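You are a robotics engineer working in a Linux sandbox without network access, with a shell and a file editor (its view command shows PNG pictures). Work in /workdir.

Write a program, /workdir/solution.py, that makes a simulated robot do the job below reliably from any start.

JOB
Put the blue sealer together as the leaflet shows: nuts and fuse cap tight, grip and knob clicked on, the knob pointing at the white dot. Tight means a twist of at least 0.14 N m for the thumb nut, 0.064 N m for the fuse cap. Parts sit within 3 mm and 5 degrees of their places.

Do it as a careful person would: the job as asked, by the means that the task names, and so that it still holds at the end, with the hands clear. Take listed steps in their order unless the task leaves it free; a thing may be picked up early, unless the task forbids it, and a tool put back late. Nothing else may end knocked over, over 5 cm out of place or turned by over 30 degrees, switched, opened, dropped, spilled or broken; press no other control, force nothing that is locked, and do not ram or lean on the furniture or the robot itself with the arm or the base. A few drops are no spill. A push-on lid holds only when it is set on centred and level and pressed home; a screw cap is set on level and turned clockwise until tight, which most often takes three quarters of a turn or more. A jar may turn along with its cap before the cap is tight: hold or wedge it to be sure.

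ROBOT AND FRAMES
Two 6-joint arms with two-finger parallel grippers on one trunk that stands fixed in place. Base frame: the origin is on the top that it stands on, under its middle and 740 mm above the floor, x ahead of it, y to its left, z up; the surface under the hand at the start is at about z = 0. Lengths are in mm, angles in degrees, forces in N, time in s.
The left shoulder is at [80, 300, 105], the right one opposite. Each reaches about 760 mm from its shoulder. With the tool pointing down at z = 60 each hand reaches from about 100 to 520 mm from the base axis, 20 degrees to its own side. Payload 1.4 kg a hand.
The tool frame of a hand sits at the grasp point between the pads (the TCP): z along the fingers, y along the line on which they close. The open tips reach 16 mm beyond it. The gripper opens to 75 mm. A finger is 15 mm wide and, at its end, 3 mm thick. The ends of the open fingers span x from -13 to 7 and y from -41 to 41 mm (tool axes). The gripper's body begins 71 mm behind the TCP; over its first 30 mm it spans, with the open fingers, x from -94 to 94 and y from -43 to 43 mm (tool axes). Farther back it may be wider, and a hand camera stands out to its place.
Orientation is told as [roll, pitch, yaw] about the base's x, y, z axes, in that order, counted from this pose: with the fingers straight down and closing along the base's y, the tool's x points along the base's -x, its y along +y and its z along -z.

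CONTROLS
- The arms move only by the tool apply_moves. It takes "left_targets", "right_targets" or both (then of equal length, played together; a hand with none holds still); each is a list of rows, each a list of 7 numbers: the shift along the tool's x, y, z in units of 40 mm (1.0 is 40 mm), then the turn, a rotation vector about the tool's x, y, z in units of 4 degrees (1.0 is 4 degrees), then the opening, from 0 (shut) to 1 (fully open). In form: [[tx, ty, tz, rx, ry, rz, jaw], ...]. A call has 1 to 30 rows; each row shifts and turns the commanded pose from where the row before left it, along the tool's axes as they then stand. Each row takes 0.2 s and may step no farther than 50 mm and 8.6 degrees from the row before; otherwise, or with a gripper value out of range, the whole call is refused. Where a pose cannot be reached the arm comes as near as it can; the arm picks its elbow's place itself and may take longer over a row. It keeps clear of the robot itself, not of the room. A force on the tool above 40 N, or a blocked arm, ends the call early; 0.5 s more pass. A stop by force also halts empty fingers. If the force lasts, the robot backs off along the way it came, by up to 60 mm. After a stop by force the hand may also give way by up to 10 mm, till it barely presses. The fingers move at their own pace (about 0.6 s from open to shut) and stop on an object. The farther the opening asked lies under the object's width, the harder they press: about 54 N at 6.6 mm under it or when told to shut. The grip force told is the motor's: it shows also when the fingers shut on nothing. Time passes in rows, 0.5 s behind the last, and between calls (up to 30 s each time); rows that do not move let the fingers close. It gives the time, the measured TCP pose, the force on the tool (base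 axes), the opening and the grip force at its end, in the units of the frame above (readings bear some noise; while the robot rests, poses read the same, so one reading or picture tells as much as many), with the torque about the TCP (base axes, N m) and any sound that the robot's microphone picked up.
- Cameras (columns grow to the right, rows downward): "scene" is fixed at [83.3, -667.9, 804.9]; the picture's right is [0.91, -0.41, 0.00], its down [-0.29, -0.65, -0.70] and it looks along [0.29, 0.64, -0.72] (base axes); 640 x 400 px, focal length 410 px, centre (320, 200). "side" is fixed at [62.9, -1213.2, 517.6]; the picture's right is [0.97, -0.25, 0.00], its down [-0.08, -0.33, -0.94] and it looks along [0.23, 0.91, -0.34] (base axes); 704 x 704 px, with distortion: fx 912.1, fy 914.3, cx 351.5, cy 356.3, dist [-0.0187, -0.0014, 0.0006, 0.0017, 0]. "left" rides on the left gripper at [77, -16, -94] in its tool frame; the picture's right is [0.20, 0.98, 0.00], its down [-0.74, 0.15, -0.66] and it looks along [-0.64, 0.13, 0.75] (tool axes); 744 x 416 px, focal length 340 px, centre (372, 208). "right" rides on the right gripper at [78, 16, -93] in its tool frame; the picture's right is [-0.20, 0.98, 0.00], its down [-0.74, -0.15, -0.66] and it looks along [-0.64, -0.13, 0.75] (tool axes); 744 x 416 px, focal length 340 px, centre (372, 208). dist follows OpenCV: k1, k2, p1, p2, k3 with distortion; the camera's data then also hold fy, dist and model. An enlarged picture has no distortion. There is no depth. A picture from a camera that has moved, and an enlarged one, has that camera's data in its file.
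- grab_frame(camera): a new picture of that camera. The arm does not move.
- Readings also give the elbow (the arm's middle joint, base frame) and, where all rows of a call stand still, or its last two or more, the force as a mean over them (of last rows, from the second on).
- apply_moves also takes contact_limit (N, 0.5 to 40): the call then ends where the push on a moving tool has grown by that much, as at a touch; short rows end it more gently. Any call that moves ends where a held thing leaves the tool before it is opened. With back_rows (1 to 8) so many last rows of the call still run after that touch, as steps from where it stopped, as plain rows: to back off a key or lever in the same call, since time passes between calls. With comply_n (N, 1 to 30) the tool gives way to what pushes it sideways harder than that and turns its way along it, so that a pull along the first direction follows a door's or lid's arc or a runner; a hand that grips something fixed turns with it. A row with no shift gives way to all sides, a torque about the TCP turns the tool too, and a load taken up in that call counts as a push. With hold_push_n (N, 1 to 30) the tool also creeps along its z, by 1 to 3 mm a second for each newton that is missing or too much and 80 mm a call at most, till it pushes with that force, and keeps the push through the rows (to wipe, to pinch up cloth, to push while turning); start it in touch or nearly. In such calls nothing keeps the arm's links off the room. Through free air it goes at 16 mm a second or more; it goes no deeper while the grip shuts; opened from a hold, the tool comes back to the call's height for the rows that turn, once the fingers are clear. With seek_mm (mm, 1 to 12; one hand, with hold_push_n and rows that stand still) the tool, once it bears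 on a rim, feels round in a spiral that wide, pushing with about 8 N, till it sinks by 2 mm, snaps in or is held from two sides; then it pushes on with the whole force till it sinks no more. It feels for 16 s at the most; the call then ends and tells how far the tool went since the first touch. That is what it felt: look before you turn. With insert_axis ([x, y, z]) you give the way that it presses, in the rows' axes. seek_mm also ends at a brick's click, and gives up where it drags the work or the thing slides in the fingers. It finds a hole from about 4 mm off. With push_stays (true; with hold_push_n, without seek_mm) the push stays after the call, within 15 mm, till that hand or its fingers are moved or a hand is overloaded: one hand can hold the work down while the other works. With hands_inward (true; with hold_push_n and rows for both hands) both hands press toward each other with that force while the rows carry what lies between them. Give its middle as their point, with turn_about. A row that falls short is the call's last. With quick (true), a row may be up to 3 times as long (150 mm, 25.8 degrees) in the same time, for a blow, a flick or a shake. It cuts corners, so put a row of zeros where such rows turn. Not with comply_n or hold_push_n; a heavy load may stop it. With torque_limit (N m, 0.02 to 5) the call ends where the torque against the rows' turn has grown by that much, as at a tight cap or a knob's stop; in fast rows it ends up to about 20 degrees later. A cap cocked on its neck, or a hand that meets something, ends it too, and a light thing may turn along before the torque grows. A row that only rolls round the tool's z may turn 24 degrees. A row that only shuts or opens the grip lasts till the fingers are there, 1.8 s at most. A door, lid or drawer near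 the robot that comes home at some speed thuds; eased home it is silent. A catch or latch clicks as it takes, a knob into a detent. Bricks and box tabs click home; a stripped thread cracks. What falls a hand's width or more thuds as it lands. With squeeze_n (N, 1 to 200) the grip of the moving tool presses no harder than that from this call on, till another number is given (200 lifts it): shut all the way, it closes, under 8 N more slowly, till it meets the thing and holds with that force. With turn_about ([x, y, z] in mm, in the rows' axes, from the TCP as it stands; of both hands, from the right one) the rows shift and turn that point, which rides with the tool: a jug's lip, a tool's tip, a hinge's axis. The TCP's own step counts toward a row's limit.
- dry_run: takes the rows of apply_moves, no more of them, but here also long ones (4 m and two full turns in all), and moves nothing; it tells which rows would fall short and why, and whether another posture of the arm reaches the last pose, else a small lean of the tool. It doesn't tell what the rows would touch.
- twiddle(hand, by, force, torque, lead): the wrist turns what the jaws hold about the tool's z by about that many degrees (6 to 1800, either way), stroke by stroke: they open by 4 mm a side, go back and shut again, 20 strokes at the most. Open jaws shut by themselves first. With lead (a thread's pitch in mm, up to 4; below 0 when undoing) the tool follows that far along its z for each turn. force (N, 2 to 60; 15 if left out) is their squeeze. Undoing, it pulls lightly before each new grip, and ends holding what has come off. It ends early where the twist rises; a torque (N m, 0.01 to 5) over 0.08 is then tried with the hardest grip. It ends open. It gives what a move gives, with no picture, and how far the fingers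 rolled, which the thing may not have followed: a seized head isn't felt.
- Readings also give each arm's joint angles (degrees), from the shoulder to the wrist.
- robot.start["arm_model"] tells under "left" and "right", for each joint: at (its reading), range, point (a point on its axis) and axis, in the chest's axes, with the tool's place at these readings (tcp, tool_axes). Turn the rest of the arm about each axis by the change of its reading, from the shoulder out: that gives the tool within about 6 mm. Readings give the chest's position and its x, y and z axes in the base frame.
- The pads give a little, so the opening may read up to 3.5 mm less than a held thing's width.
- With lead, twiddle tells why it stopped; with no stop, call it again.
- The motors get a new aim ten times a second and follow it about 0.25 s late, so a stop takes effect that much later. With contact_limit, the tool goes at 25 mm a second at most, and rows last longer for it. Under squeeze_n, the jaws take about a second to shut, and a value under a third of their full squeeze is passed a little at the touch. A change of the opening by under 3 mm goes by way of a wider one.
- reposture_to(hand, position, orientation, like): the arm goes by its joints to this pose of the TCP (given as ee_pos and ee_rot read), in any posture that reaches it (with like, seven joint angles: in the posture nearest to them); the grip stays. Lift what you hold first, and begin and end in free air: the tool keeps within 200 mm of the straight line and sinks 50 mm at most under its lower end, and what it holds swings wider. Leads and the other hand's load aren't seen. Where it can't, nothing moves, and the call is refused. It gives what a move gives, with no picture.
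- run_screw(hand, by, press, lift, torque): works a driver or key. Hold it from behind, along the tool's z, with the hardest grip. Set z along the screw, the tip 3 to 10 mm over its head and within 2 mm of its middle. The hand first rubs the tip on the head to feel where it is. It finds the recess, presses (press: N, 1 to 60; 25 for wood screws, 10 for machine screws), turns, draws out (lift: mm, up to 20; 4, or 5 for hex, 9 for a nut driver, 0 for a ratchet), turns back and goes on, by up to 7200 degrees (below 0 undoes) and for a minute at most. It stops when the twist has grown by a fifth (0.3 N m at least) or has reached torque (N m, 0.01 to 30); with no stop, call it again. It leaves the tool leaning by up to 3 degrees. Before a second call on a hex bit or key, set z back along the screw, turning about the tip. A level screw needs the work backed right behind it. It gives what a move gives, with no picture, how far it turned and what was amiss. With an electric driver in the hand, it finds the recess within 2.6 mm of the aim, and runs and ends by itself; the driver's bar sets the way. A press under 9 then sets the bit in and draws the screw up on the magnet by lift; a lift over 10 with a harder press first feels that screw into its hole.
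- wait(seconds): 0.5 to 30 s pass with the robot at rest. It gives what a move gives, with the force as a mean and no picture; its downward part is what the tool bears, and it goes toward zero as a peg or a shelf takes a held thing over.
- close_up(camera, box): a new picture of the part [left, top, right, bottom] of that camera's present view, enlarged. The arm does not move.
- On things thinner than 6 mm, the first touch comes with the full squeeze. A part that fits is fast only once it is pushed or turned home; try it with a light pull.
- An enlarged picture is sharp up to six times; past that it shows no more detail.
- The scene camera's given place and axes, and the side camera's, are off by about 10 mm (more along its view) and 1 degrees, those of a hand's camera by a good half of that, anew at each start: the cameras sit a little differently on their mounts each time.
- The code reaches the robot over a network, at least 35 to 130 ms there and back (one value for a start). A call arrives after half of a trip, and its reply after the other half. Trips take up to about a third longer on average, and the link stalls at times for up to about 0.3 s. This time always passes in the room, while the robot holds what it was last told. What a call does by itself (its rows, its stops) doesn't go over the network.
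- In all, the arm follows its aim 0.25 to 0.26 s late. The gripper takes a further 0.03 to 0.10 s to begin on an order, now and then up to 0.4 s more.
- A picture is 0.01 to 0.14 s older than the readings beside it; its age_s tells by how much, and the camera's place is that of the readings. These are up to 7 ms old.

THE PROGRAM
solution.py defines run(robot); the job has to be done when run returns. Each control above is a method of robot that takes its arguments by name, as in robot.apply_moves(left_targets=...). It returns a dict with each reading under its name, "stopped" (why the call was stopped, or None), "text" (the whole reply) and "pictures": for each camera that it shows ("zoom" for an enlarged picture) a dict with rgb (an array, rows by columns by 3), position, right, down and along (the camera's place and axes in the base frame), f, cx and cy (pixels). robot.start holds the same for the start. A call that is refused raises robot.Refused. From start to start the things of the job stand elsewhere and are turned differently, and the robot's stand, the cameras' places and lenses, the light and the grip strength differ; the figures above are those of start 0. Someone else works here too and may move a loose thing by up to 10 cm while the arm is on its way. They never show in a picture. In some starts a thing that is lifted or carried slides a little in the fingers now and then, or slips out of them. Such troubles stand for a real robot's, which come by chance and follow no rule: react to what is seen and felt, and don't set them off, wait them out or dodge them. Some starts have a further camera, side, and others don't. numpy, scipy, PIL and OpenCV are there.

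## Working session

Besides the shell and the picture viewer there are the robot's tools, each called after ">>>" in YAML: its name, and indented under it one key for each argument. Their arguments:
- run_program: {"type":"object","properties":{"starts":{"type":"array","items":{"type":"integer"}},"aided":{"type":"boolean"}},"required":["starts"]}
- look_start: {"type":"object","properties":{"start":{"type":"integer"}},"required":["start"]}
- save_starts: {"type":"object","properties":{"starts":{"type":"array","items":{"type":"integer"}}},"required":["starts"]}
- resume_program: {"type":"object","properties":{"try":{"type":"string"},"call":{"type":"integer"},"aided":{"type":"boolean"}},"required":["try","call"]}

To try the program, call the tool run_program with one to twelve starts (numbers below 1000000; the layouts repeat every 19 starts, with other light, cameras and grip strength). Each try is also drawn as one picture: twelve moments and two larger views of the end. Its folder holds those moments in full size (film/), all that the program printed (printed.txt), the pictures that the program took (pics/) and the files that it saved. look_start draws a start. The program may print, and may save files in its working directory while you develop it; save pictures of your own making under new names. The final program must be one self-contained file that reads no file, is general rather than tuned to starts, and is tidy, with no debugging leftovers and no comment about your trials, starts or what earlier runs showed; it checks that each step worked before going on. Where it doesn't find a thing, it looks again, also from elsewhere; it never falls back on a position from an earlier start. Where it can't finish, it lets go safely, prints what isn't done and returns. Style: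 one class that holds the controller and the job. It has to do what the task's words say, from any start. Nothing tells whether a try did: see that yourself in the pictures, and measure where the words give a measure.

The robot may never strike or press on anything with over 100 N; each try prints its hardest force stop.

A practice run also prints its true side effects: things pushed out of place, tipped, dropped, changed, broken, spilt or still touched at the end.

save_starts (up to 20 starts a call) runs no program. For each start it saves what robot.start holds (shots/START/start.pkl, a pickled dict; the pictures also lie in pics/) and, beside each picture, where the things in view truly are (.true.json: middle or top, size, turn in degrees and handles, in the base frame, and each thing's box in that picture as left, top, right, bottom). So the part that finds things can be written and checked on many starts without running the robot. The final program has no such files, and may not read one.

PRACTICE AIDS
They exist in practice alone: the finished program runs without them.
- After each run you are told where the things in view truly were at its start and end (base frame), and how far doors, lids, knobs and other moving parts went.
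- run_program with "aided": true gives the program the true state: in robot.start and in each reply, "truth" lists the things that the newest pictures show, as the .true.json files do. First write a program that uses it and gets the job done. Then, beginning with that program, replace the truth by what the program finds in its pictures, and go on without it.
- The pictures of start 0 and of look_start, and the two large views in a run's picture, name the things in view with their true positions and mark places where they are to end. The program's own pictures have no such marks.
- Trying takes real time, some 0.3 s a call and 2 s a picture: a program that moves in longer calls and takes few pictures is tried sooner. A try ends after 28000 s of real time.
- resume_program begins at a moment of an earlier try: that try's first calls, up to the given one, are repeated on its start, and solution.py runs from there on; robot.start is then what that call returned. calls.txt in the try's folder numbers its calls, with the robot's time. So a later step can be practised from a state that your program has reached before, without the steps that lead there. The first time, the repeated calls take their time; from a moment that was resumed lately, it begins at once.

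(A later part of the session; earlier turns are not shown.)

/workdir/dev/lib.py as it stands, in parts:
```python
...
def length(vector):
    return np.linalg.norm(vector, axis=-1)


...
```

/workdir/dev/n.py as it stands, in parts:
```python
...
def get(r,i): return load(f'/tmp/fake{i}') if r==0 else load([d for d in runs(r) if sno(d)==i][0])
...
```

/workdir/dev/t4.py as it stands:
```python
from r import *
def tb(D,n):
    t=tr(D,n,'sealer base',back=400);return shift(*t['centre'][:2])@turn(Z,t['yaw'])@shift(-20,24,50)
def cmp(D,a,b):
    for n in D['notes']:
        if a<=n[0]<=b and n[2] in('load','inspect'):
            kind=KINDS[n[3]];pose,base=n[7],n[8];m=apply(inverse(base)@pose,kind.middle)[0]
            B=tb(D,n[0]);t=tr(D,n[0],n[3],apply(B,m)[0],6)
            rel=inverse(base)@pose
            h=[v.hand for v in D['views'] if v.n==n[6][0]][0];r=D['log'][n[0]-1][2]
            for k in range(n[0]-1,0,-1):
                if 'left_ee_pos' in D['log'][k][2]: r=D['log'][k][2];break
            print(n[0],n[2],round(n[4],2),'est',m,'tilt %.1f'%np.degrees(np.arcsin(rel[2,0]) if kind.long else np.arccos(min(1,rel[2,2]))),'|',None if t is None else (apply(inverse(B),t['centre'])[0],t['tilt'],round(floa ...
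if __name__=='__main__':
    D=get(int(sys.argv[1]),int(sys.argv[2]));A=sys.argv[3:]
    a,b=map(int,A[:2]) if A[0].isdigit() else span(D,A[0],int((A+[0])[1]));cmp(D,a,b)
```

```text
truly, at the start (base frame, mm): sealer base middle [399.0, 227.0, 45.0], turned -92.0 degrees; insulating bar middle [55.0, 449.0, 7.0], turned -111.0 degrees; heating element middle [362.0, 506.0, 18.0], turned -78.0 degrees; strip cover middle [443.0, 500.0, 8.0], turned -91.0 degrees; clamp strip middle [416.0, -139.0, 4.0], turned -177.0 degrees; clamp strip middle [437.0, -24.0, 4.0], turned 77.0 degrees; fuse middle [286.0, 551.0, 24.0], turned 102.0 degrees; pressure arm middle [152.0, 269.0, 23.0], turned 91.0 degrees; hinge pin middle [190.0, 505.0, 7.0], turned 42.0 degrees; thumb nut middle [253.0, 116.0, 9.0], turned 81.0 degrees; thumb nut middle [201.0, 41.0, 9.0], turned 96.0 degrees; thumb nut middle [372.0, 37.0, 9.0], turned 114.0 degrees; thumb nut middle [277.0, -8.0, 9.0], turned -178.0 degrees; fuse cap middle [240.0, -50.0, 11.0], turned 47.0 degrees; timer knob middle [312.0, -57.0, 9.0], turned -39.0 degrees; palm grip middle [128.0, 20.0, 13.0], turned -77.0 degrees
truly, at the end (base frame, mm): sealer base middle [399.0, 227.0, 45.0], turned -92.0 degrees; insulating bar middle [55.0, 449.0, 7.0], turned -111.0 degrees; heating element middle [362.0, 506.0, 18.0], turned -78.0 degrees; strip cover middle [423.0, 247.0, 58.0], turned 88.0 degrees; clamp strip middle [416.0, -139.0, 4.0], turned -177.0 degrees; fuse middle [286.0, 551.0, 24.0], turned 102.0 degrees; pressure arm middle [423.0, 233.0, 90.0], turned -91.0 degrees; hinge pin middle [257.0, 140.0, 7.0], turned -163.0 degrees; thumb nut middle [253.0, 116.0, 9.0], turned 81.0 degrees; thumb nut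 middle [201.0, 41.0, 9.0], turned 96.0 degrees; thumb nut middle [372.0, 37.0, 9.0], turned 114.0 degrees; thumb nut middle [277.0, -8.0, 9.0], turned -178.0 degrees; fuse cap middle [240.0, -50.0, 11.0], turned 47.0 degrees; timer knob middle [312.0, -57.0, 9.0], turned -39.0 degrees; palm grip middle [154.0, 457.0, 18.0], turned -112.0 degrees; cream divider middle [273.0, -267.0, 20.0], turned -90.0 degrees
y indices for array: array is 1-dimensional, but 2 were indexed
== hinge pin None 236 9
Setback: the palm grip slipped out of the left hand
Traceback (most recent call last):
  File "solution.py", line 2538, in steps
    try: ok = s.persist(lambda: (s.install(kind, goal), s.set_done(s.done + [s.step])), tries)
              ~~~~~~~~~^^^^^^^^^^^^^^^^^^^^^^^^^^^^^^^^^^^^^^^^^^^^^^^^^^^^^^^^^^^^^^^^^^^^^^^
  File "solution.py", line 2423, in persist
    action()
    ~~~~~~^^
  File "solution.py", line 2538, in <lambda>
    try: ok = s.persist(lambda: (s.install(kind, goal), s.set_done(s.done + [s.step])), tries)
                                 ~~~~~~~~~^^^^^^^^^^^^
  File "solution.py", line 2553, in f
    try: install(kind, goal)
         ~~~~~~~^^^^^^^^^^^^
  File "solution.py", line 2360, in install
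    part, hand = self.set_in(kind, place, part)
                 ~~~~~~~~~~~^^^^^^^^^^^^^^^^^^^
  File "solution.py", line 2332, in set_in
    hand, end = self.fetch(kind, goal, part)
                ~~~~~~~~~~^^^^^^^^^^^^^^^^^^
  File "solution.py", line 2070, in fetch
    parts = self.locate(kind) if part is None or part.pose is None else [part]
            ~~~~~~~~~~~^^^^^^
  File "solution.py", line 1609, in locate
    finds += self.finds_of(views, kind, area, any(part.fallen for part in missing), moved)
             ~~~~~~~~~~~~~^^^^^^^^^^^^^^^^^^^^^^^^^^^^^^^^^^^^^^^^^^^^^^^^^^^^^^^^^^^^^^^^
  File "solution.py", line 1443, in finds_of
    return [Find(kind, pose, apply(pose, kind.middle)[0], score, doubt(pose), fallen, score > 0.85)
                                                                 ~~~~~^^^^^^
  File "solution.py", line 1441, in doubt
    return 0.15 * min(self.doubts(kind, pose), 2) + next_door + (self.familiar(kind, pose) if moved else 0)
                                                                 ~~~~~~~~~~~~~^^^^^^^^^^^^
  File "solution.py", line 1415, in familiar
    views = best_views(self.survey_views, kind.bodies, pose, 2)
  File "solution.py", line 515, in best_views
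    worth = np.array([in_sight(view, points).mean() ** 3 * view.focal for view in views]) * unit(sights)[:, 2] / length(sights).clip(200)
                                                                                            ~~~~~~~~~~~~^^^^^^
IndexError: too many indices for array: array is 1-dimensional, but 2 were indexed
== palm grip None 326 33
sim 326 cpu 82 real 575 {'apply_moves': 301, 'reposture_to': 1, 'close_up': 62, 'grab_frame': 73} calls 242

start 13: the program ran to its end; ended at 135 s after 68 calls; force stops 0; side effects: none; picture: runs/025_start13/film.png
truly, at the start (base frame, mm): sealer base middle [361.0, 134.0, 45.0], turned -90.0 degrees; insulating bar middle [481.0, 240.0, 7.0], turned 94.0 degrees; heating element middle [385.0, 399.0, 18.0], turned -91.0 degrees; strip cover middle [542.0, 403.0, 8.0], turned 165.0 degrees; clamp strip middle [404.0, -100.0, 4.0], turned -87.0 degrees; clamp strip middle [526.0, -221.0, 4.0], turned 145.0 degrees; fuse middle [321.0, 460.0, 24.0], turned 89.0 degrees; pressure arm middle [137.0, 48.0, 23.0], turned 85.0 degrees; hinge pin middle [232.0, 362.0, 7.0], turned 35.0 degrees; thumb nut middle [255.0, 41.0, 9.0], turned -176.0 degrees; thumb nut middle [224.0, -3.0, 9.0], turned -140.0 degrees; thumb nut middle [356.0, -46.0, 9.0], turned 90.0 degrees; thumb nut middle [290.0, -97.0, 9.0], turned 62.0 degrees; fuse cap middle [95.0, -155.0, 11.0], turned -24.0 degrees; timer knob middle [473.0, -101.0, 9.0], turned -18.0 degrees; palm grip middle [212.0, -138.0, 13.0], turned -11.0 degrees
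truly, at the end (base frame, mm): sealer base middle [361.0, 134.0, 45.0], turned -90.0 degrees; insulating bar middle [481.0, 240.0, 7.0], turned 94.0 degrees; heating element middle [385.0, 399.0, 18.0], turned -91.0 degrees; strip cover middle [542.0, 403.0, 8.0], turned 165.0 degrees; clamp strip middle [404.0, -100.0, 4.0], turned -87.0 degrees; clamp strip middle [526.0, -221.0, 4.0], turned 145.0 degrees; fuse middle [321.0, 460.0, 24.0], turned 89.0 degrees; pressure arm middle [138.0, 65.0, 23.0], turned 85.0 degrees; hinge pin middle [232.0, 362.0, 7.0], turned 35.0 degrees; thumb nut middle [255.0, 41.0, 9.0], turned -176.0 degrees; thumb nut middle [146.0, -58.0, 10.0], turned -154.0 degrees; thumb nut middle [356.0, -46.0, 9.0], turned 90.0 degrees; thumb nut middle [290.0, -97.0, 9.0], turned 62.0 degrees; fuse cap middle [68.0, -60.0, 11.0], turned -27.0 degrees; timer knob middle [466.0, -105.0, 9.0], turned -20.0 degrees; palm grip middle [212.0, -138.0, 13.0], turned -11.0 degrees
IndexError: too many indices for array: array is 1-dimensional, but 2 were indexed
== timer knob None 99 12
Setback: the fuse cap was not caught
Traceback (most recent call last):
  File "solution.py", line 2538, in steps
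    try: ok = s.persist(lambda: (s.install(kind, goal), s.set_done(s.done + [s.step])), tries)
              ~~~~~~~~~^^^^^^^^^^^^^^^^^^^^^^^^^^^^^^^^^^^^^^^^^^^^^^^^^^^^^^^^^^^^^^^^^^^^^^^
  File "solution.py", line 2423, in persist
    action()
    ~~~~~~^^
  File "solution.py", line 2538, in <lambda>
    try: ok = s.persist(lambda: (s.install(kind, goal), s.set_done(s.done + [s.step])), tries)
                                 ~~~~~~~~~^^^^^^^^^^^^
  File "solution.py", line 2553, in f
    try: install(kind, goal)
         ~~~~~~~^^^^^^^^^^^^
  File "solution.py", line 2360, in install
    part, hand = self.set_in(kind, place, part)
                 ~~~~~~~~~~~^^^^^^^^^^^^^^^^^^^
  File "solution.py", line 2332, in set_in
    hand, end = self.fetch(kind, goal, part)
                ~~~~~~~~~~^^^^^^^^^^^^^^^^^^
  File "solution.py", line 2070, in fetch
    parts = self.locate(kind) if part is None or part.pose is None else [part]
            ~~~~~~~~~~~^^^^^^
  File "solution.py", line 1609, in locate
    finds += self.finds_of(views, kind, area, any(part.fallen for part in missing), moved)
             ~~~~~~~~~~~~~^^^^^^^^^^^^^^^^^^^^^^^^^^^^^^^^^^^^^^^^^^^^^^^^^^^^^^^^^^^^^^^^
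  File "solution.py", line 1443, in finds_of
    return [Find(kind, pose, apply(pose, kind.middle)[0], score, doubt(pose), fallen, score > 0.85)
                                                                 ~~~~~^^^^^^
  File "solution.py", line 1441, in doubt
    return 0.15 * min(self.doubts(kind, pose), 2) + next_door + (self.familiar(kind, pose) if moved else 0)
                                                                 ~~~~~~~~~~~~~^^^^^^^^^^^^
  File "solution.py", line 1415, in familiar
    views = best_views(self.survey_views, kind.bodies, pose, 2)
  File "solution.py", line 515, in best_views
    worth = np.array([in_sight(view, points).mean() ** 3 * view.focal for view in views]) * unit(sights)[:, 2] / length(sights).clip(200)
                                                                                            ~~~~~~~~~~~~^^^^^^
IndexError: too many indices for array: array is 1-dimensional, but 2 were indexed
== fuse cap None 135 10
sim 135 cpu 39 real 223 {'apply_moves': 98, 'reposture_to': 1, 'close_up': 7, 'grab_frame': 9} calls 68

start 16: the program ran to its end; ended at 299 s after 223 calls; force stops 0; side effects: none; picture: runs/025_start16/film.png
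truly, at the start (base frame, mm): sealer base middle [414.0, 314.0, 45.0], turned -90.0 degrees; insulating bar middle [156.0, 517.0, 7.0], turned -51.0 degrees; heating element middle [363.0, 607.0, 18.0], turned -75.0 degrees; strip cover middle [461.0, 566.0, 8.0], turned -91.0 degrees; clamp strip middle [393.0, 75.0, 4.0], turned 79.0 degrees; clamp strip middle [477.0, 84.0, 4.0], turned -84.0 degrees; pressure arm middle [154.0, 250.0, 23.0], turned -93.0 degrees; hinge pin middle [219.0, 651.0, 7.0], turned 171.0 degrees; thumb nut middle [249.0, 226.0, 9.0], turned 101.0 degrees; thumb nut middle [211.0, 133.0, 9.0], turned 119.0 degrees; thumb nut middle [272.0, 146.0, 9.0], turned 85.0 degrees; thumb nut middle [318.0, 152.0, 9.0], turned -114.0 degrees; fuse cap middle [322.0, 60.0, 11.0], turned -146.0 degrees; timer knob middle [317.0, 5.0, 9.0], turned 42.0 degrees; palm grip middle [223.0, 31.0, 13.0], turned 46.0 degrees; black divider middle [393.0, -167.0, 20.0], turned -90.0 degrees
truly, at the end (base frame, mm): sealer base middle [414.0, 314.0, 45.0], turned -90.0 degrees; insulating bar middle [156.0, 517.0, 7.0], turned -51.0 degrees; heating element middle [363.0, 607.0, 18.0], turned -75.0 degrees; strip cover middle [437.0, 332.0, 58.0], turned -90.0 degrees; clamp strip middle [393.0, 75.0, 4.0], turned 79.0 degrees; clamp strip middle [477.0, 84.0, 4.0], turned -84.0 degrees; pressure arm middle [437.0, 318.0, 90.0], turned -90.0 degrees; hinge pin middle [227.0, 630.0, 7.0], turned -16.0 degrees; thumb nut middle [249.0, 226.0, 9.0], turned 101.0 degrees; thumb nut middle [211.0, 133.0, 9.0], turned 119.0 degrees; thumb nut middle [272.0, 146.0, 9.0], turned 85.0 degrees; thumb nut middle [318.0, 152.0, 9.0], turned -114.0 degrees;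 fuse cap middle [322.0, 60.0, 11.0], turned -146.0 degrees; timer knob middle [317.0, 5.0, 9.0], turned 42.0 degrees; palm grip middle [167.0, -40.0, 13.0], turned -86.0 degrees; cream divider middle [273.0, -167.0, 20.0], turned -90.0 degrees
y indices for array: array is 1-dimensional, but 2 were indexed
== hinge pin None 230 7
Setback: the palm grip slipped out of the left hand
Traceback (most recent call last):
  File "solution.py", line 2538, in steps
    try: ok = s.persist(lambda: (s.install(kind, goal), s.set_done(s.done + [s.step])), tries)
              ~~~~~~~~~^^^^^^^^^^^^^^^^^^^^^^^^^^^^^^^^^^^^^^^^^^^^^^^^^^^^^^^^^^^^^^^^^^^^^^^
  File "solution.py", line 2423, in persist
    action()
    ~~~~~~^^
  File "solution.py", line 2538, in <lambda>
    try: ok = s.persist(lambda: (s.install(kind, goal), s.set_done(s.done + [s.step])), tries)
                                 ~~~~~~~~~^^^^^^^^^^^^
  File "solution.py", line 2553, in f
    try: install(kind, goal)
         ~~~~~~~^^^^^^^^^^^^
  File "solution.py", line 2360, in install
    part, hand = self.set_in(kind, place, part)
                 ~~~~~~~~~~~^^^^^^^^^^^^^^^^^^^
  File "solution.py", line 2332, in set_in
    hand, end = self.fetch(kind, goal, part)
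                ~~~~~~~~~~^^^^^^^^^^^^^^^^^^
  File "solution.py", line 2070, in fetch
    parts = self.locate(kind) if part is None or part.pose is None else [part]
            ~~~~~~~~~~~^^^^^^
  File "solution.py", line 1609, in locate
    finds += self.finds_of(views, kind, area, any(part.fallen for part in missing), moved)
             ~~~~~~~~~~~~~^^^^^^^^^^^^^^^^^^^^^^^^^^^^^^^^^^^^^^^^^^^^^^^^^^^^^^^^^^^^^^^^
  File "solution.py", line 1443, in finds_of
    return [Find(kind, pose, apply(pose, kind.middle)[0], score, doubt(pose), fallen, score > 0.85)
                                                                 ~~~~~^^^^^^
  File "solution.py", line 1441, in doubt
    return 0.15 * min(self.doubts(kind, pose), 2) + next_door + (self.familiar(kind, pose) if moved else 0)
                                                                 ~~~~~~~~~~~~~^^^^^^^^^^^^
  File "solution.py", line 1415, in familiar
    views = best_views(self.survey_views, kind.bodies, pose, 2)
  File "solution.py", line 515, in best_views
    worth = np.array([in_sight(view, points).mean() ** 3 * view.focal for view in views]) * unit(sights)[:, 2] / length(sights).clip(200)
                                                                                            ~~~~~~~~~~~~^^^^^^
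IndexError: too many indices for array: array is 1-dimensional, but 2 were indexed
== palm grip None 299 12
sim 299 cpu 60 real 490 {'apply_moves': 265, 'reposture_to': 1, 'close_up': 54, 'grab_frame': 63} calls 223

start 38: the program ran to its end; ended at 1043 s after 725 calls; force stops 0; side effects: none; picture: runs/025_start38/film.png
truly, at the start (base frame, mm): sealer base middle [333.0, 37.0, 45.0], turned -91.0 degrees; insulating bar middle [208.0, 308.0, 7.0], turned -57.0 degrees; heating element middle [378.0, 318.0, 18.0], turned -91.0 degrees; strip cover middle [542.0, 327.0, 8.0], turned -136.0 degrees; clamp strip middle [582.0, -291.0, 4.0], turned -111.0 degrees; clamp strip middle [474.0, -270.0, 4.0], turned 87.0 degrees; fuse middle [314.0, 379.0, 24.0], turned 89.0 degrees; pressure arm middle [117.0, 42.0, 23.0], turned -91.0 degrees; hinge pin middle [204.0, 144.0, 7.0], turned 135.0 degrees; thumb nut middle [259.0, -174.0, 9.0], turned -91.0 degrees; thumb nut middle [176.0, -105.0, 9.0], turned 105.0 degrees; thumb nut middle [450.0, -107.0, 9.0], turned 159.0 degrees; thumb nut middle [422.0, -195.0, 9.0], turned -112.0 degrees; fuse cap middle [232.0, -365.0, 11.0], turned -101.0 degrees; timer knob middle [421.0, -273.0, 9.0], turned -80.0 degrees; palm grip middle [245.0, -238.0, 13.0], turned 89.0 degrees
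truly, at the end (base frame, mm): sealer base middle [333.0, 37.0, 45.0], turned -91.0 degrees; insulating bar middle [208.0, 308.0, 7.0], turned -57.0 degrees; heating element middle [378.0, 318.0, 18.0], turned -91.0 degrees; strip cover middle [358.0, 57.0, 58.0], turned 89.0 degrees; clamp strip middle [582.0, -291.0, 4.0], turned -111.0 degrees; clamp strip middle [474.0, -270.0, 4.0], turned 87.0 degrees; fuse middle [297.0, 115.0, 66.0], turned 61.0 degrees; pressure arm middle [360.0, 44.0, 90.0], turned -93.0 degrees; hinge pin middle [345.0, -88.0, 78.0], turned -91.0 degrees; thumb nut middle [259.0, -174.0, 9.0], turned -91.0 degrees; thumb nut middle [176.0, -105.0, 9.0], turned 105.0 degrees; thumb nut middle [450.0, -107.0, 9.0], turned 159.0 degrees; thumb nut middle [422.0, -195.0, 9.0], turned -112.0 degrees; fuse cap middle [297.0, 116.0, 77.0], turned 31.0 degrees; timer knob middle [421.0, -273.0, 9.0], turned -80.0 degrees; palm grip middle [450.0, 300.0, 13.0], turned -127.0 degrees
survey 138 [('strip', 0.64)] True
== strip cover True 200 12
== fuse True 241 7
Setback: there is no place to look from
== fuse cap True 383 17
Setback: the pressure arm could not be taken in a way that suits its place
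== pressure arm None 667 49
== hinge pin True 761 14
Setback: the palm grip does not go in
== palm grip None 1043 37
sim 1043 cpu 180 real 1483 {'apply_moves': 955, 'reposture_to': 4, 'grab_frame': 145, 'close_up': 133} calls 725

start 43: the program ran to its end; ended at 637 s after 457 calls; force stops 0; side effects: none; picture: runs/025_start43/film.png
truly, at the start (base frame, mm): sealer base middle [409.0, 231.0, 45.0], turned -90.0 degrees; insulating bar middle [60.0, 463.0, 7.0], turned -107.0 degrees; heating element middle [392.0, 503.0, 18.0], turned -93.0 degrees; strip cover middle [574.0, 512.0, 8.0], turned 54.0 degrees; clamp strip middle [403.0, -23.0, 4.0], turned -89.0 degrees; clamp strip middle [553.0, -106.0, 4.0], turned 29.0 degrees; fuse middle [330.0, 566.0, 24.0], turned 87.0 degrees; pressure arm middle [220.0, 190.0, 23.0], turned -91.0 degrees; hinge pin middle [143.0, 248.0, 7.0], turned 125.0 degrees; thumb nut middle [284.0, 72.0, 9.0], turned 107.0 degrees; thumb nut middle [293.0, -29.0, 9.0], turned 70.0 degrees; thumb nut middle [327.0, 49.0, 9.0], turned -178.0 degrees; thumb nut middle [267.0, 122.0, 9.0], turned -127.0 degrees; fuse cap middle [173.0, -74.0, 11.0], turned 77.0 degrees; timer knob middle [381.0, -129.0, 9.0], turned -2.0 degrees; palm grip middle [228.0, -15.0, 13.0], turned -63.0 degrees
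truly, at the end (base frame, mm): sealer base middle [409.0, 231.0, 45.0], turned -90.0 degrees; insulating bar middle [60.0, 463.0, 7.0], turned -107.0 degrees; heating element middle [392.0, 503.0, 18.0], turned -93.0 degrees; strip cover middle [434.0, 252.0, 58.0], turned -90.0 degrees; clamp strip middle [403.0, -23.0, 4.0], turned -89.0 degrees; clamp strip middle [553.0, -106.0, 4.0], turned 29.0 degrees; fuse middle [330.0, 566.0, 24.0], turned 87.0 degrees; pressure arm middle [437.0, 238.0, 90.0], turned -91.0 degrees; hinge pin middle [426.0, 106.0, 78.0], turned -89.0 degrees; thumb nut middle [284.0, 72.0, 9.0], turned 107.0 degrees; thumb nut middle [293.0, -29.0, 9.0], turned 70.0 degrees; thumb nut middle [327.0, 49.0, 9.0], turned -178.0 degrees; thumb nut middle [267.0, 122.0, 9.0], turned -127.0 degrees; fuse cap middle [173.0, -74.0, 11.0], turned 77.0 degrees; timer knob middle [381.0, -129.0, 9.0], turned -2.0 degrees; palm grip middle [440.0, 359.0, 116.0], turned -51.0 degrees
survey 146 [] True
== strip cover True 212 13
Setback: the pressure arm does not sit right
== pressure arm True 326 31
== hinge pin True 461 17
Setback: the palm grip does not sit right
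Setback: the base was not made out
Setback: the base was not made out
== palm grip False 635 15
sim 637 cpu 120 real 1003 {'apply_moves': 557, 'reposture_to': 1, 'grab_frame': 138, 'close_up': 110} calls 457

start 44: the program ran to its end; ended at 947 s after 654 calls; force stops 0; side effects: none; picture: runs/025_start44/film.png
truly, at the start (base frame, mm): sealer base middle [408.0, -2.0, 45.0], turned -88.0 degrees; insulating bar middle [163.0, 260.0, 7.0], turned -56.0 degrees; heating element middle [356.0, 288.0, 18.0], turned -100.0 degrees; strip cover middle [498.0, 325.0, 8.0], turned -16.0 degrees; clamp strip middle [218.0, -341.0, 4.0], turned 178.0 degrees; clamp strip middle [592.0, -256.0, 4.0], turned -54.0 degrees; fuse middle [302.0, 358.0, 24.0], turned 80.0 degrees; pressure arm middle [154.0, 29.0, 23.0], turned -79.0 degrees; hinge pin middle [297.0, 285.0, 15.0], turned 94.0 degrees; thumb nut middle [284.0, -82.0, 9.0], turned -38.0 degrees; thumb nut middle [255.0, -133.0, 9.0], turned -84.0 degrees; thumb nut middle [294.0, -184.0, 9.0], turned 14.0 degrees; thumb nut middle [296.0, -241.0, 9.0], turned -164.0 degrees; fuse cap middle [419.0, -284.0, 11.0], turned 31.0 degrees; timer knob middle [358.0, -253.0, 9.0], turned -10.0 degrees; palm grip middle [83.0, -154.0, 13.0], turned -16.0 degrees
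truly, at the end (base frame, mm): sealer base middle [408.0, -2.0, 45.0], turned -87.0 degrees; insulating bar middle [163.0, 260.0, 7.0], turned -56.0 degrees; heating element middle [356.0, 288.0, 18.0], turned -100.0 degrees; strip cover middle [432.0, 19.0, 58.0], turned -87.0 degrees; clamp strip middle [218.0, -341.0, 4.0], turned 178.0 degrees; clamp strip middle [592.0, -256.0, 4.0], turned -54.0 degrees; fuse middle [367.0, 74.0, 66.0], turned 44.0 degrees; pressure arm middle [436.0, 5.0, 90.0], turned -90.0 degrees; hinge pin middle [430.0, -127.0, 78.0], turned -89.0 degrees; thumb nut middle [284.0, -82.0, 9.0], turned -38.0 degrees; thumb nut middle [255.0, -133.0, 9.0], turned -84.0 degrees; thumb nut middle [294.0, -184.0, 9.0], turned 14.0 degrees; thumb nut middle [296.0, -241.0, 9.0], turned -164.0 degrees; fuse cap middle [366.0, 74.0, 77.0], turned 51.0 degrees; timer knob middle [358.0, -253.0, 9.0], turned -10.0 degrees; palm grip middle [435.0, 126.0, 116.0], turned 17.0 degrees
survey 136 [] True
== strip cover True 222 15
== fuse True 263 8
== fuse cap True 426 10
== pressure arm True 594 47
== hinge pin True 732 18
Setback: the palm grip does not sit right
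Setback: the peg was not made out
Setback: the palm grip does not sit right
== palm grip False 946 27
sim 946 cpu 169 real 1378 {'apply_moves': 865, 'reposture_to': 2, 'grab_frame': 146, 'close_up': 124} calls 654

start 66: the program ran to its end; ended at 854 s after 577 calls; force stops 0; side effects: none; picture: runs/025_start66/film.png
truly, at the start (base frame, mm): sealer base middle [357.0, 343.0, 45.0], turned -87.0 degrees; insulating bar middle [72.0, 513.0, 7.0], turned 66.0 degrees; heating element middle [334.0, 613.0, 18.0], turned -87.0 degrees; strip cover middle [445.0, 580.0, 8.0], turned -73.0 degrees; clamp strip middle [440.0, 79.0, 4.0], turned -62.0 degrees; clamp strip middle [593.0, 27.0, 4.0], turned -83.0 degrees; fuse middle [265.0, 670.0, 24.0], turned 93.0 degrees; pressure arm middle [189.0, 299.0, 23.0], turned 73.0 degrees; hinge pin middle [484.0, 519.0, 7.0], turned 176.0 degrees; thumb nut middle [278.0, 159.0, 9.0], turned 79.0 degrees; thumb nut middle [312.0, 24.0, 9.0], turned 93.0 degrees; thumb nut middle [319.0, 152.0, 9.0], turned 62.0 degrees; thumb nut middle [360.0, 108.0, 9.0], turned 148.0 degrees; fuse cap middle [130.0, 77.0, 11.0], turned -97.0 degrees; timer knob middle [355.0, 58.0, 9.0], turned 98.0 degrees; palm grip middle [249.0, 78.0, 13.0], turned 95.0 degrees
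truly, at the end (base frame, mm): sealer base middle [357.0, 343.0, 45.0], turned -87.0 degrees; insulating bar middle [72.0, 513.0, 7.0], turned 66.0 degrees; heating element middle [334.0, 613.0, 18.0], turned -87.0 degrees; strip cover middle [380.0, 363.0, 58.0], turned -87.0 degrees; clamp strip middle [440.0, 79.0, 4.0], turned -62.0 degrees; clamp strip middle [593.0, 27.0, 4.0], turned -83.0 degrees; fuse middle [265.0, 670.0, 24.0], turned 93.0 degrees; pressure arm middle [384.0, 352.0, 90.0], turned -88.0 degrees; hinge pin middle [380.0, 220.0, 78.0], turned -86.0 degrees; thumb nut middle [278.0, 159.0, 9.0], turned 79.0 degrees; thumb nut middle [312.0, 24.0, 9.0], turned 93.0 degrees; thumb nut middle [319.0, 152.0, 9.0], turned 62.0 degrees; thumb nut middle [360.0, 108.0, 9.0], turned 148.0 degrees; fuse cap middle [130.0, 77.0, 11.0], turned -97.0 degrees; timer knob middle [355.0, 58.0, 9.0], turned 98.0 degrees; palm grip middle [381.0, 473.0, 116.0], turned 95.0 degrees
survey 258 [('bar', 0.62), ('strip', 0.54), ('arm', 0.0)] True
== strip cover True 352 16
== pressure arm True 484 37
== hinge pin True 668 27
Setback: the palm grip does not sit right
Setback: the peg was not made out
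Setback: the palm grip does not sit right
== palm grip False 854 24
sim 854 cpu 180 real 1277 {'apply_moves': 737, 'reposture_to': 1, 'grab_frame': 159, 'close_up': 129} calls 577
```

```bash
cd /workdir/dev; export OMP_NUM_THREADS=1; python v.py 25 38 43 44 66 | sed 's/[a-z]*? //g'; for s in 44 66; do echo; echo == $s; python n.py 25 $s grip | cut -c1-170 | grep -v "arr "; done
```

```text
38 cover[-0.4,0.6,-0.5] fuse[0.6,0.6,0.0] cap[-0.4,0.6,0.9] arm[-0.5,2.9,0.1]y-2 pin[-0.2,-3.8,0.3]y-90t8 grip[-4.9,-2.3,9.1]
43 cover[-1.0,1.0,-0.5] arm[0.0,4.0,0.1] pin[0.0,-1.0,0.3]y-89t31 grip[0.5,7.0,0.1]
44 cover[0.3,1.1,-0.5] fuse[-0.0,1.0,0.0] cap[-0.1,0.0,0.9] arm[1.5,4.3,0.1]y-3 pin[1.0,-2.6,0.3]y-92t41 grip[2.1,9.7,0.1]
66 cover[1.2,0.0,-0.5] arm[-0.6,3.4,0.1] pin[-1.0,-1.5,0.3]y-89t14 grip[-0.1,6.8,0.1]

== 44
515 745 inspect pressure arm 0.72 [ 1.  -1.5  1.3  0.5 -0.6 -0.2] [0.2, 0.27]
518 756 examined palm grip [0.86] [  79.7 -155.3   13.1] [-0. -0.  1.]
518 756 plan palm grip right 4.52 False False 1.0 False
520 762 before palm grip 0.7 [ 2.8 -1.2  0.  -0.  -0.1  0.3] 520
525 771 table -0.61 0.14
529 778 gripped palm grip 37.9 [0.3 0.2 0.4 0.2 0.1 0.2]
530 780 lifted 16.16
539 795 examined palm grip [0.82] [226.1 -58.3  13.1] [-0. -0.  1.]
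539 795 plan palm grip left 2.5 True False 0.94 False
541 799 before palm grip 0.93 [ 0.2  1.1  0.  -0.2 -0.1 -1.1] 541
545 806 table -0.81 0.01
549 813 gripped palm grip 38.0 [ 0.6  0.5 -0.6 -0.1 -0.1 -0. ]
550 815 lifted 12.88
557 821 load palm grip 0.89 [ 0.7 -0.1 -0.9  0.3  0.5 -0.1] [0.91, 0.89]
    miss [30.1  2.4] [-1.3 -2.1 30.1  0.1  0.7  0.3]
567 832 load palm grip 0.77 [ 0.1 -0.2 -0.3  0.3  0.2 -0.1] [0.65, 0.89]
    miss [15.3  1.3] [ 1.1  0.8 15.3 -0.1  0.1 -0.2]
575 839 load palm grip 0.72 [-0.1 -0.1  0.1  0.3  0.1 -0.1] [0.56, 0.89]
    miss [13.8  0.8] [ 0.2  0.7 13.8 -0.   0.2  0.2]
    miss [3.5 1. ] [ 0.5  0.8  3.5 -0.2  0.4  0.1]
580 844 press 5 [0.3 0.6 3.1] [ 0.6  0.1  0.4 -0.1  0.  -0. ] snap
581 845 press 10 [ 1.4 -0.7  6.3] [ 0.7 -0.1  0.7 -0.4 -0.5  0.1]
582 846 press 15 [0.2 0.3 8.2] [ 0.3 -0.1  1.1 -0.6 -0.8  0.3]
583 847 press 20 [-0.4  0.7  9.1] [ 0.3 -0.   1.2 -1.  -1.3  0.4]
584 848 press 25 [ 0.   1.1 12.7] [ 0.2 -0.4  1.1 -1.2 -1.8  0.5]
585 849 press 30 [-2.   1.1 14.3] [ 0.  -0.4  1.2 -1.5 -2.4  0.7]
586 850 press 35 [-1.7  1.8 15.6] [-0.1 -0.   1.2 -1.9 -2.9  0.8]
587 851 press 40 [-2.   3.8 17.4] [-0.4 -0.1  1.4 -2.1 -3.2  0.8]
588 852 press 45 [-3.5  2.8 17.6] [-0.3  0.2  1.7 -2.4 -3.7  0.9]
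589 853 press 50 [-3.5  2.8 19.8] [-0.5  0.4  1.9 -2.5 -4.1  0.8]
590 854 press 55 [-4.5  6.3 22.6] [-0.6  0.1  2.1 -2.9 -4.7  0.9]
591 855 press 60 [-4.4  5.7 23.2] [-0.7  0.5  2.9 -3.  -5.1  0.9]
592 856 press 65 [-4.5  6.3 23.6] [ 0.3  1.2  5.8 -3.2 -5.4  0.8]
593 857 press 70 [-5.8  6.  27.4] [ 0.3  1.9  6.3 -3.2 -5.5  0.7]
594 858 press 75 [-6.3  7.5 28.3] [ 1.3  1.7  7.4 -3.3 -5.7  0.4]
602 869 rub palm grip left 0.98 0.95 [-1.2  1.6 -0.9  0.   0.5  0.2]
606 878 rubbed [ 0.8 -1.4 -0.7  2.4 -1.8  0.2] [-0.8  1.   9.5]
615 886 inspect palm grip 0.74 [ 1.7  7.1  0.2 -0.   1.   0.2] [0.69, 0.72]
615 886 setback Setback('the palm grip does not sit right')
622 895 inspect pressure arm 0.25 [  0.1 -10.1   0.1  -0.1  -1.1   1.9] [0.17, 0.01]
622 895 setback Setback('the peg was not made out')
629 905 inspect pressure arm 0.42 [ 0.3  2.7  2.   0.   1.1 -1.2] [0.2, 0.21]
637 918 inspect palm grip 0.63 [-0.7  1.3 -4.2  0.8  2.3  0.3] [0.78, 0.72]
641 927 rub palm grip left 1.22 0.95 [-1.   2.3 -2.9 -1.4 -0.2  0.6]
645 936 rubbed [-1.  -0.   1.  -0.8 -3.9  0.2] [-0.6  0.6 10.7]
654 946 inspect palm grip 0.35 [-1.2  5.8  5.4  0.5 -1.4 -1.5] [0.41, 0.15]
654 946 setback Setback('the palm grip does not sit right')
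654 946 done palm grip False

== 66
456 679 inspect pressure arm 0.74 [ 0.5  1.1 -0.4  0.1  0.1 -0.1] [0.45, 0.39]
459 689 examined palm grip [0.61] [250.5  77.   13.1] [-0. -0.  1.]
459 689 plan palm grip left 1.73 True False 0.98 False
461 691 before palm grip 0.83 [-1.4 -0.7  0.  -0.1  0.2  0.5] 461
465 698 table -0.36 0.03
470 706 gripped palm grip 37.9 [ 1.7  0.1  0.1 -0.1  0.4  0.1]
471 708 lifted 13.6
478 716 load palm grip 0.54 [ 2.5 -0.5 -3.  -0.1 -1.1 -0. ] [0.37, 0.71]
    miss [35.7  4.9] [-4.1  2.7 35.7  0.8 -1.1  0.4]
485 722 load palm grip 0.48 [-0.7 -0.8  0.2 -0.1 -1.3 -0. ] [0.28, 0.67]
    miss [12.5  1.6] [ 1.4  0.7 12.5 -0.1 -1.5 -0.1]
490 726 load palm grip 0.5 [ 0.4 -0.5  0.2 -0.1  0.8 -0. ] [0.28, 0.73]
    miss [14.2  1.4] [-0.6  1.3 14.2 -0.2  0.6  0.1]
496 730 load palm grip 0.48 [ 0.  -0.7 -0.2 -0.1 -0.4 -0. ] [0.26, 0.69]
    miss [14.1  0.5] [ 0.2  0.5 14.1 -0.2 -0.8 -0.2]
501 735 load palm grip 0.46 [-0.5 -0.9 -0.1 -0.1 -0.5 -0. ] [0.2, 0.72]
    miss [9.6 1.7] [-1.4  0.9  9.6  0.3 -0.6  0.1]
    miss [4.3 1.2] [ 1.2  0.1  4.3  0.  -0.2 -0.1]
507 748 press 5 [1.4 0.2 2.5] [-0.7 -0.5  0.4 -0.2  0.1  0. ] snap
508 749 press 10 [ 1.2 -1.5  5.9] [ 0.8 -1.2  1.2 -0.6  0.3 -0.2]
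509 750 press 15 [ 0.9 -0.4  8.8] [ 0.2 -0.6  1.4 -0.7  0.8  0. ]
510 751 press 20 [ 0.7 -2.2 11.1] [ 1.9 -1.4  2.3 -1.1  1.3 -0.3]
511 752 press 25 [-0.4 -3.3 13.3] [ 1.8 -1.4  2.5 -1.5  2.1 -0.2]
512 753 press 30 [-0.2 -4.7 15.3] [ 2.  -1.5  2.7 -1.8  2.3 -0.2]
513 754 press 35 [-1.3 -5.9 16.1] [ 2.1 -1.6  2.7 -2.1  2.7 -0.2]
514 755 press 40 [-1.9 -6.2 19.7] [ 1.9 -1.3  3.  -2.1  3.3 -0. ]
515 756 press 45 [-1.9 -7.  21.8] [ 1.9 -1.2  3.1 -2.5  3.5  0.1]
516 757 press 50 [-1.8 -8.4 23.7] [ 1.9 -1.1  3.6 -2.9  3.8  0.1]
517 758 press 55 [-2.8 -8.7 24. ] [ 1.3 -1.   5.7 -2.8  4.2  0.4]
518 759 press 60 [ -1.4 -10.4  27. ] [ 0.5 -1.8  7.8 -2.8  4.6  0.6]
519 760 press 65 [ -3.8 -11.4  29.4] [ 0.2 -2.2  8.7 -2.8  5.   0.8]
527 771 rub palm grip left 0.77 0.95 [-1.6 -0.5 -0.9  0.  -0.1  0.3]
530 779 rubbed [ 0.1 -0.1  2.5 -2.6 -1.4  0.3] [-1.5 -1.9 10.7]
539 788 inspect palm grip 0.55 [-0.8  4.5  6.2  1.1 -0.8 -1.4] [0.72, 0.17]
539 788 setback Setback('the palm grip does not sit right')
546 801 inspect pressure arm 0.3 [-0.3  2.5 -2.4 -0.  -1.  -1.1] [0.04, 0.25]
546 801 setback Setback('the peg was not made out')
553 815 inspect pressure arm 0.44 [ 0.7  4.1 -3.   0.1 -0.5 -2.5] [0.19, 0.28]
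561 827 inspect palm grip 0.78 [-0.9 -2.2  4.1  0.4  0.2 -0.4] [0.67, 0.8]
565 835 rub palm grip left 0.87 0.95 [-0.  -0.3 -0.9  0.1  0.4  0. ]
568 843 rubbed [ 1.2 -0.1  2.4 -2.2 -2.8 -0.5] [-1.2 -2.9 13.8]
577 854 inspect palm grip 0.47 [-0.6  4.5  4.9  1.2  0.   0.3] [0.74, 0.05]
577 854 setback Setback('the palm grip does not sit right')
577 854 done palm grip False
```

```bash
cd /workdir/dev; export OMP_NUM_THREADS=1; python - <<'E'
from n import *
for s in (38,43,44,66):
    D=get(25,s);T=[t for t in D['start']['truth']];print('==',s)
    for n in D['notes']:
        if n[2]=='checked':
            d=min([length(np.array(t['centre'])[:2]-n[8][:2]) for t in T if t['name']==n[3]]+[999])
            print(n[0],n[3].split()[-1],f'{n[4]:.2f} {n[5]:.2f} d{d:.0f}',end=' | ')
        if n[2]=='surveyed':
            print();print([(k.split()[-1],None if m is None else round(min([length(np.array(t['centre'])[:2]-m[:2]) for t in T if t['name']==k]+[999]))) for k,m in n[3]]);break
    print('lifted',[round(n[3],1) for n in D['notes'] if n[2]=='lifted'])
E
python n.py 25 38 arm | cut -c1-170 | grep -v "arr " | head -80
```

```text
== 38
49 cap 0.81 0.73 d1 | 51 strip 0.77 0.64 d4 | 53 knob 0.76 0.79 d2 | 55 strip 0.72 0.67 d2 | 58 arm 0.79 0.78 d8 | 60 bar 0.82 0.87 d6 | 62 element 0.68 0.82 d3 | 64 cover 0.79 0.87 d4 | 
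[('bar', 3), ('element', 2), ('nut', 2), ('nut', 1), ('cover', 3), ('strip', 1), ('strip', 0), ('nut', 0), ('nut', 1), ('fuse', 2), ('knob', 1), ('cap', 0), ('arm', 6), ('pin', 3), ('grip', 1)]
lifted [np.float64(19.1), np.float64(14.0), np.float64(15.8), np.float64(14.7), np.float64(9.7), np.float64(14.5), np.float64(12.8), np.float64(11.0), np.float64(10.9), np.float64(15.8), np.float64(15.6), np.float64(11.9)]
== 43
53 knob 0.79 0.81 d1 | 55 strip 0.68 0.82 d3 | 57 strip 0.65 0.78 d4 | 60 arm 0.65 0.71 d2 | 62 bar 0.39 0.90 d2 | 64 element 0.75 0.88 d2 | 66 cover 0.77 0.94 d4 | 
[('bar', 2), ('element', 2), ('nut', 1), ('nut', 2), ('cover', 3), ('strip', 2), ('strip', 1), ('nut', 1), ('nut', 1), ('fuse', 4), ('knob', 1), ('cap', 1), ('arm', 1), ('pin', 2), ('grip', 0)]
lifted [np.float64(16.3), np.float64(14.3), np.float64(15.8), np.float64(15.8), np.float64(14.0)]
== 44
50 strip 0.72 0.98 d2 | 52 strip 0.74 0.74 d1 | 54 knob 0.71 0.79 d3 | 56 nut 0.58 0.86 d2 | 59 arm 0.48 0.74 d11 | 61 bar 0.80 0.86 d4 | 63 pin 0.82 0.85 d3 | 65 element 0.63 0.86 d4 | 
[('bar', 2), ('element', 3), ('nut', 1), ('nut', 1), ('cover', 2), ('strip', 1), ('strip', 2), ('nut', 2), ('nut', 1), ('fuse', 3), ('knob', 2), ('cap', 3), ('arm', 1), ('pin', 3), ('grip', 1)]
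lifted [np.float64(10.3), np.float64(15.1), np.float64(14.2), np.float64(11.4), np.float64(15.8), np.float64(13.2), np.float64(16.2), np.float64(12.9)]
== 66
59 strip 0.67 0.54 d7 | 61 knob 0.78 0.79 d1 | 63 strip 0.82 0.81 d2 | 65 strip 0.45 0.34 d115 | 67 nut 0.60 0.94 d1 | 69 strip 0.38 0.26 d345 | 71 bar 0.49 0.62 d7 | 73 strip 0.48 0.33 d576 | 75 pin 0.72 0.66 d5 | 77 pin 0.68 0.52 d399 | 79 pin 0.66 0.24 d292 | 81 pin 0.59 0.36 d413 | 83 pin 0.57 0.19 d453 | 85 pin 0.55 0.39 d298 | 87 pin 0.54 0.44 d93 | 89 pin 0.49 0.28 d424 | 91 pin 0.47 0.38 d199 | 93 pin 0.46 0.34 d283 | 95 cover 0.78 0.83 d9 | 97 bar 0.42 0.61 d371 | 99 element 0.74 0.72 d4 | 113 strip 0.50 0.38 d386 | 115 strip 0.48 0.37 d50 | 117 strip 0.40 0.38 d118 | 119 strip 0.39 0.46 d200 | 
[('bar', 0), ('element', 2), ('nut', 2), ('nut', 2), ('cover', 2), ('strip', 1), ('strip', 2), ('nut', 2), ('nut', 1), ('fuse', 2), ('knob', 2), ('cap', 2), ('arm', None), ('pin', 5), ('grip', 0)]
lifted [np.float64(13.4), np.float64(14.5), np.float64(11.5), np.float64(15.5), np.float64(13.6)]
279 390 examined pressure arm [0.78, 0.88] [116.7  44.1  23.1] [-0. -0.  1.]
279 390 drag pressure arm [116.7  44.1  23.1] [ -0. -55.   0.]
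281 396 rub pressure arm left 0.55 0.97 [3.4 0.6 0.  0.1 0.1 0.1]
285 407 rubbed [-29.2  -3.5   1.4   1.    5.4  -1.8] [0.  4.3 3.1]
297 426 examined pressure arm [0.72, 0.68] [116.9  40.3  23.5] [-0. -0.  1.]
297 426 checked pressure arm 0.8 0.75 0.0 [114.2  34.9  23.1] [116.9  40.3  23.5]
299 428 examined pressure arm [0.81, 0.77] [117.1  41.3  23.5] [-0.  0.  1.]
299 428 plan pressure arm left 5.95 False False 0.99 True
301 433 before pressure arm 0.56 [ 4.1 -0.4  0.1 -0.   0.1 -0.4] 301
305 439 gripped pressure arm 28.9 [-0.2 -0.1  0.1  0.3 -0.  -0.2]
306 441 lifted 9.72
314 454 examined pressure arm [0.73, 0.75] [189.5 -18.   22.9] [0. 0. 1.]
314 454 plan pressure arm left 4.45 False False 1.0 False
316 460 before pressure arm 0.51 [-4.7  1.6  0.1 -0.  -0.2 -0.4] 316
320 467 gripped pressure arm 27.5 [-0.2  0.3  0.5 -0.2  0.1  0. ]
321 468 lifted 14.45
329 485 examined pressure arm [0.46, 0.47] [448.3  76.   23. ] [-0. -0.  1.]
329 485 drag pressure arm [448.3  76.   23. ] [ 0. 55.  0.]
331 490 rub pressure arm left 0.23 0.98 [-7.6  0.  -0.  -0.1  0.  -0.1]
335 501 rubbed [14.1 33.6 -1.8  3.1 -4.   0. ] [ 0.8 -3.1  4.2]
343 512 examined pressure arm [0.75, 0.64] [448.6  62.2  23.2] [-0.  0.  1.]
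343 512 checked pressure arm 0.64 0.75 0.0 [447.4  68.7  23. ] [448.6  62.2  23.2]
345 514 examined pressure arm [0.74, 0.63] [448.2  60.2  23.2] [-0.  0.  1.]
345 514 drag pressure arm [448.2  60.2  23.2] [ 0. 55.  0.]
347 518 rub pressure arm left 0.22 0.98 [-1.  -1.5  0.1 -0.4  0.   0.1]
352 530 rubbed [14.4 35.2 -2.1  2.9 -3.3  0.1] [ 1.8 -2.7  2. ]
364 554 examined pressure arm [0.74, 0.53] [447.7  64.3  24.1] [-0.  0.  1.]
364 554 checked pressure arm 0.75 0.75 0.0 [448.8  65.7  23.3] [447.7  64.3  24.1]
366 557 examined pressure arm [0.71, 0.61] [449.1  66.5  24.6] [-0.  0.  1.]
366 557 plan pressure arm left 33.35 False False 1.0 False
368 562 before pressure arm 0.69 [-0.6  2.4 -0.1  0.  -0.5  0.1] 368
372 568 gripped pressure arm 27.7 [-1.2  0.4 -1.5 -0.3 -0.3 -0. ]
373 570 lifted 12.82
381 586 examined pressure arm [0.77, 0.68] [140.  -16.   23.1] [-0.  0.  1.]
381 586 plan pressure arm left 5.41 False False 0.98 True
383 592 before pressure arm 0.65 [ 3.4  2.   0.  -0.   0.1 -0.5] 383
387 599 gripped pressure arm 27.3 [ 0.6  0.   0.2  0.1  0.1 -0.7]
388 600 lifted 10.96
394 613 setback Setback('the pressure arm could not be taken in a way that suits its place')
396 617 examined pressure arm [0.8, 0.79] [135.1  70.7  23.2] [-0. -0.  1.]
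396 617 plan pressure arm left 1.41 True False 0.98 False
398 620 before pressure arm 0.57 [ 6.1  0.8 -0.1  0.  -0.3 -0.3] 398
403 628 gripped pressure arm 28.1 [ 0.3  0.2 -0.3 -0.1 -0.   0.1]
404 630 lifted 10.94
411 635 load pressure arm 0.56 [ 3.7 -0.2 -0.1  0.  -8.9 -0. ] [0.88, 0.65]
    miss [60.   5.4] [-1.3 -4.7 40.5 -0.5 -7.8 -0.1]
418 642 load pressure arm 0.64 [-0.  -0.3 -0.3  0.   0.   0. ] [0.85, 0.64]
    miss [25.8  2.3] [ 1.1 -1.4 25.6 -0.  -0.1 -0.3]
427 651 load pressure arm 0.63 [-0.1 -0.4 -0.1  0.   0.   0. ] [0.92, 0.63]
    miss [25.9  1.1] [ 0.2 -1.  25.9 -0.2  0.   0. ]
432 655 load pressure arm 0.57 [-0.1 -0.4 -0.1  0.   0.1 -0. ] [0.42, 0.71]
    miss [15.8  1.3] [-0.4 -0.8 14.7 -0.4  0.4  0.2]
437 658 load pressure arm 0.52 [-0.7 -0.5 -0.1  0.  -0.  -0.1] [0.52, 0.66]
    miss [2.9 0.7] [ 0.6  0.1  1.8 -0.6  0.5 -0.1]
442 661 load pressure arm 0.59 [ 0.3 -0.5  0.   0.  -0.  -0.1] [0.58, 0.67]
    miss [0.4 0.8] [ 0.5  0.2  0.4 -0.1 -0.  -0.2]
446 667 done pressure arm
```

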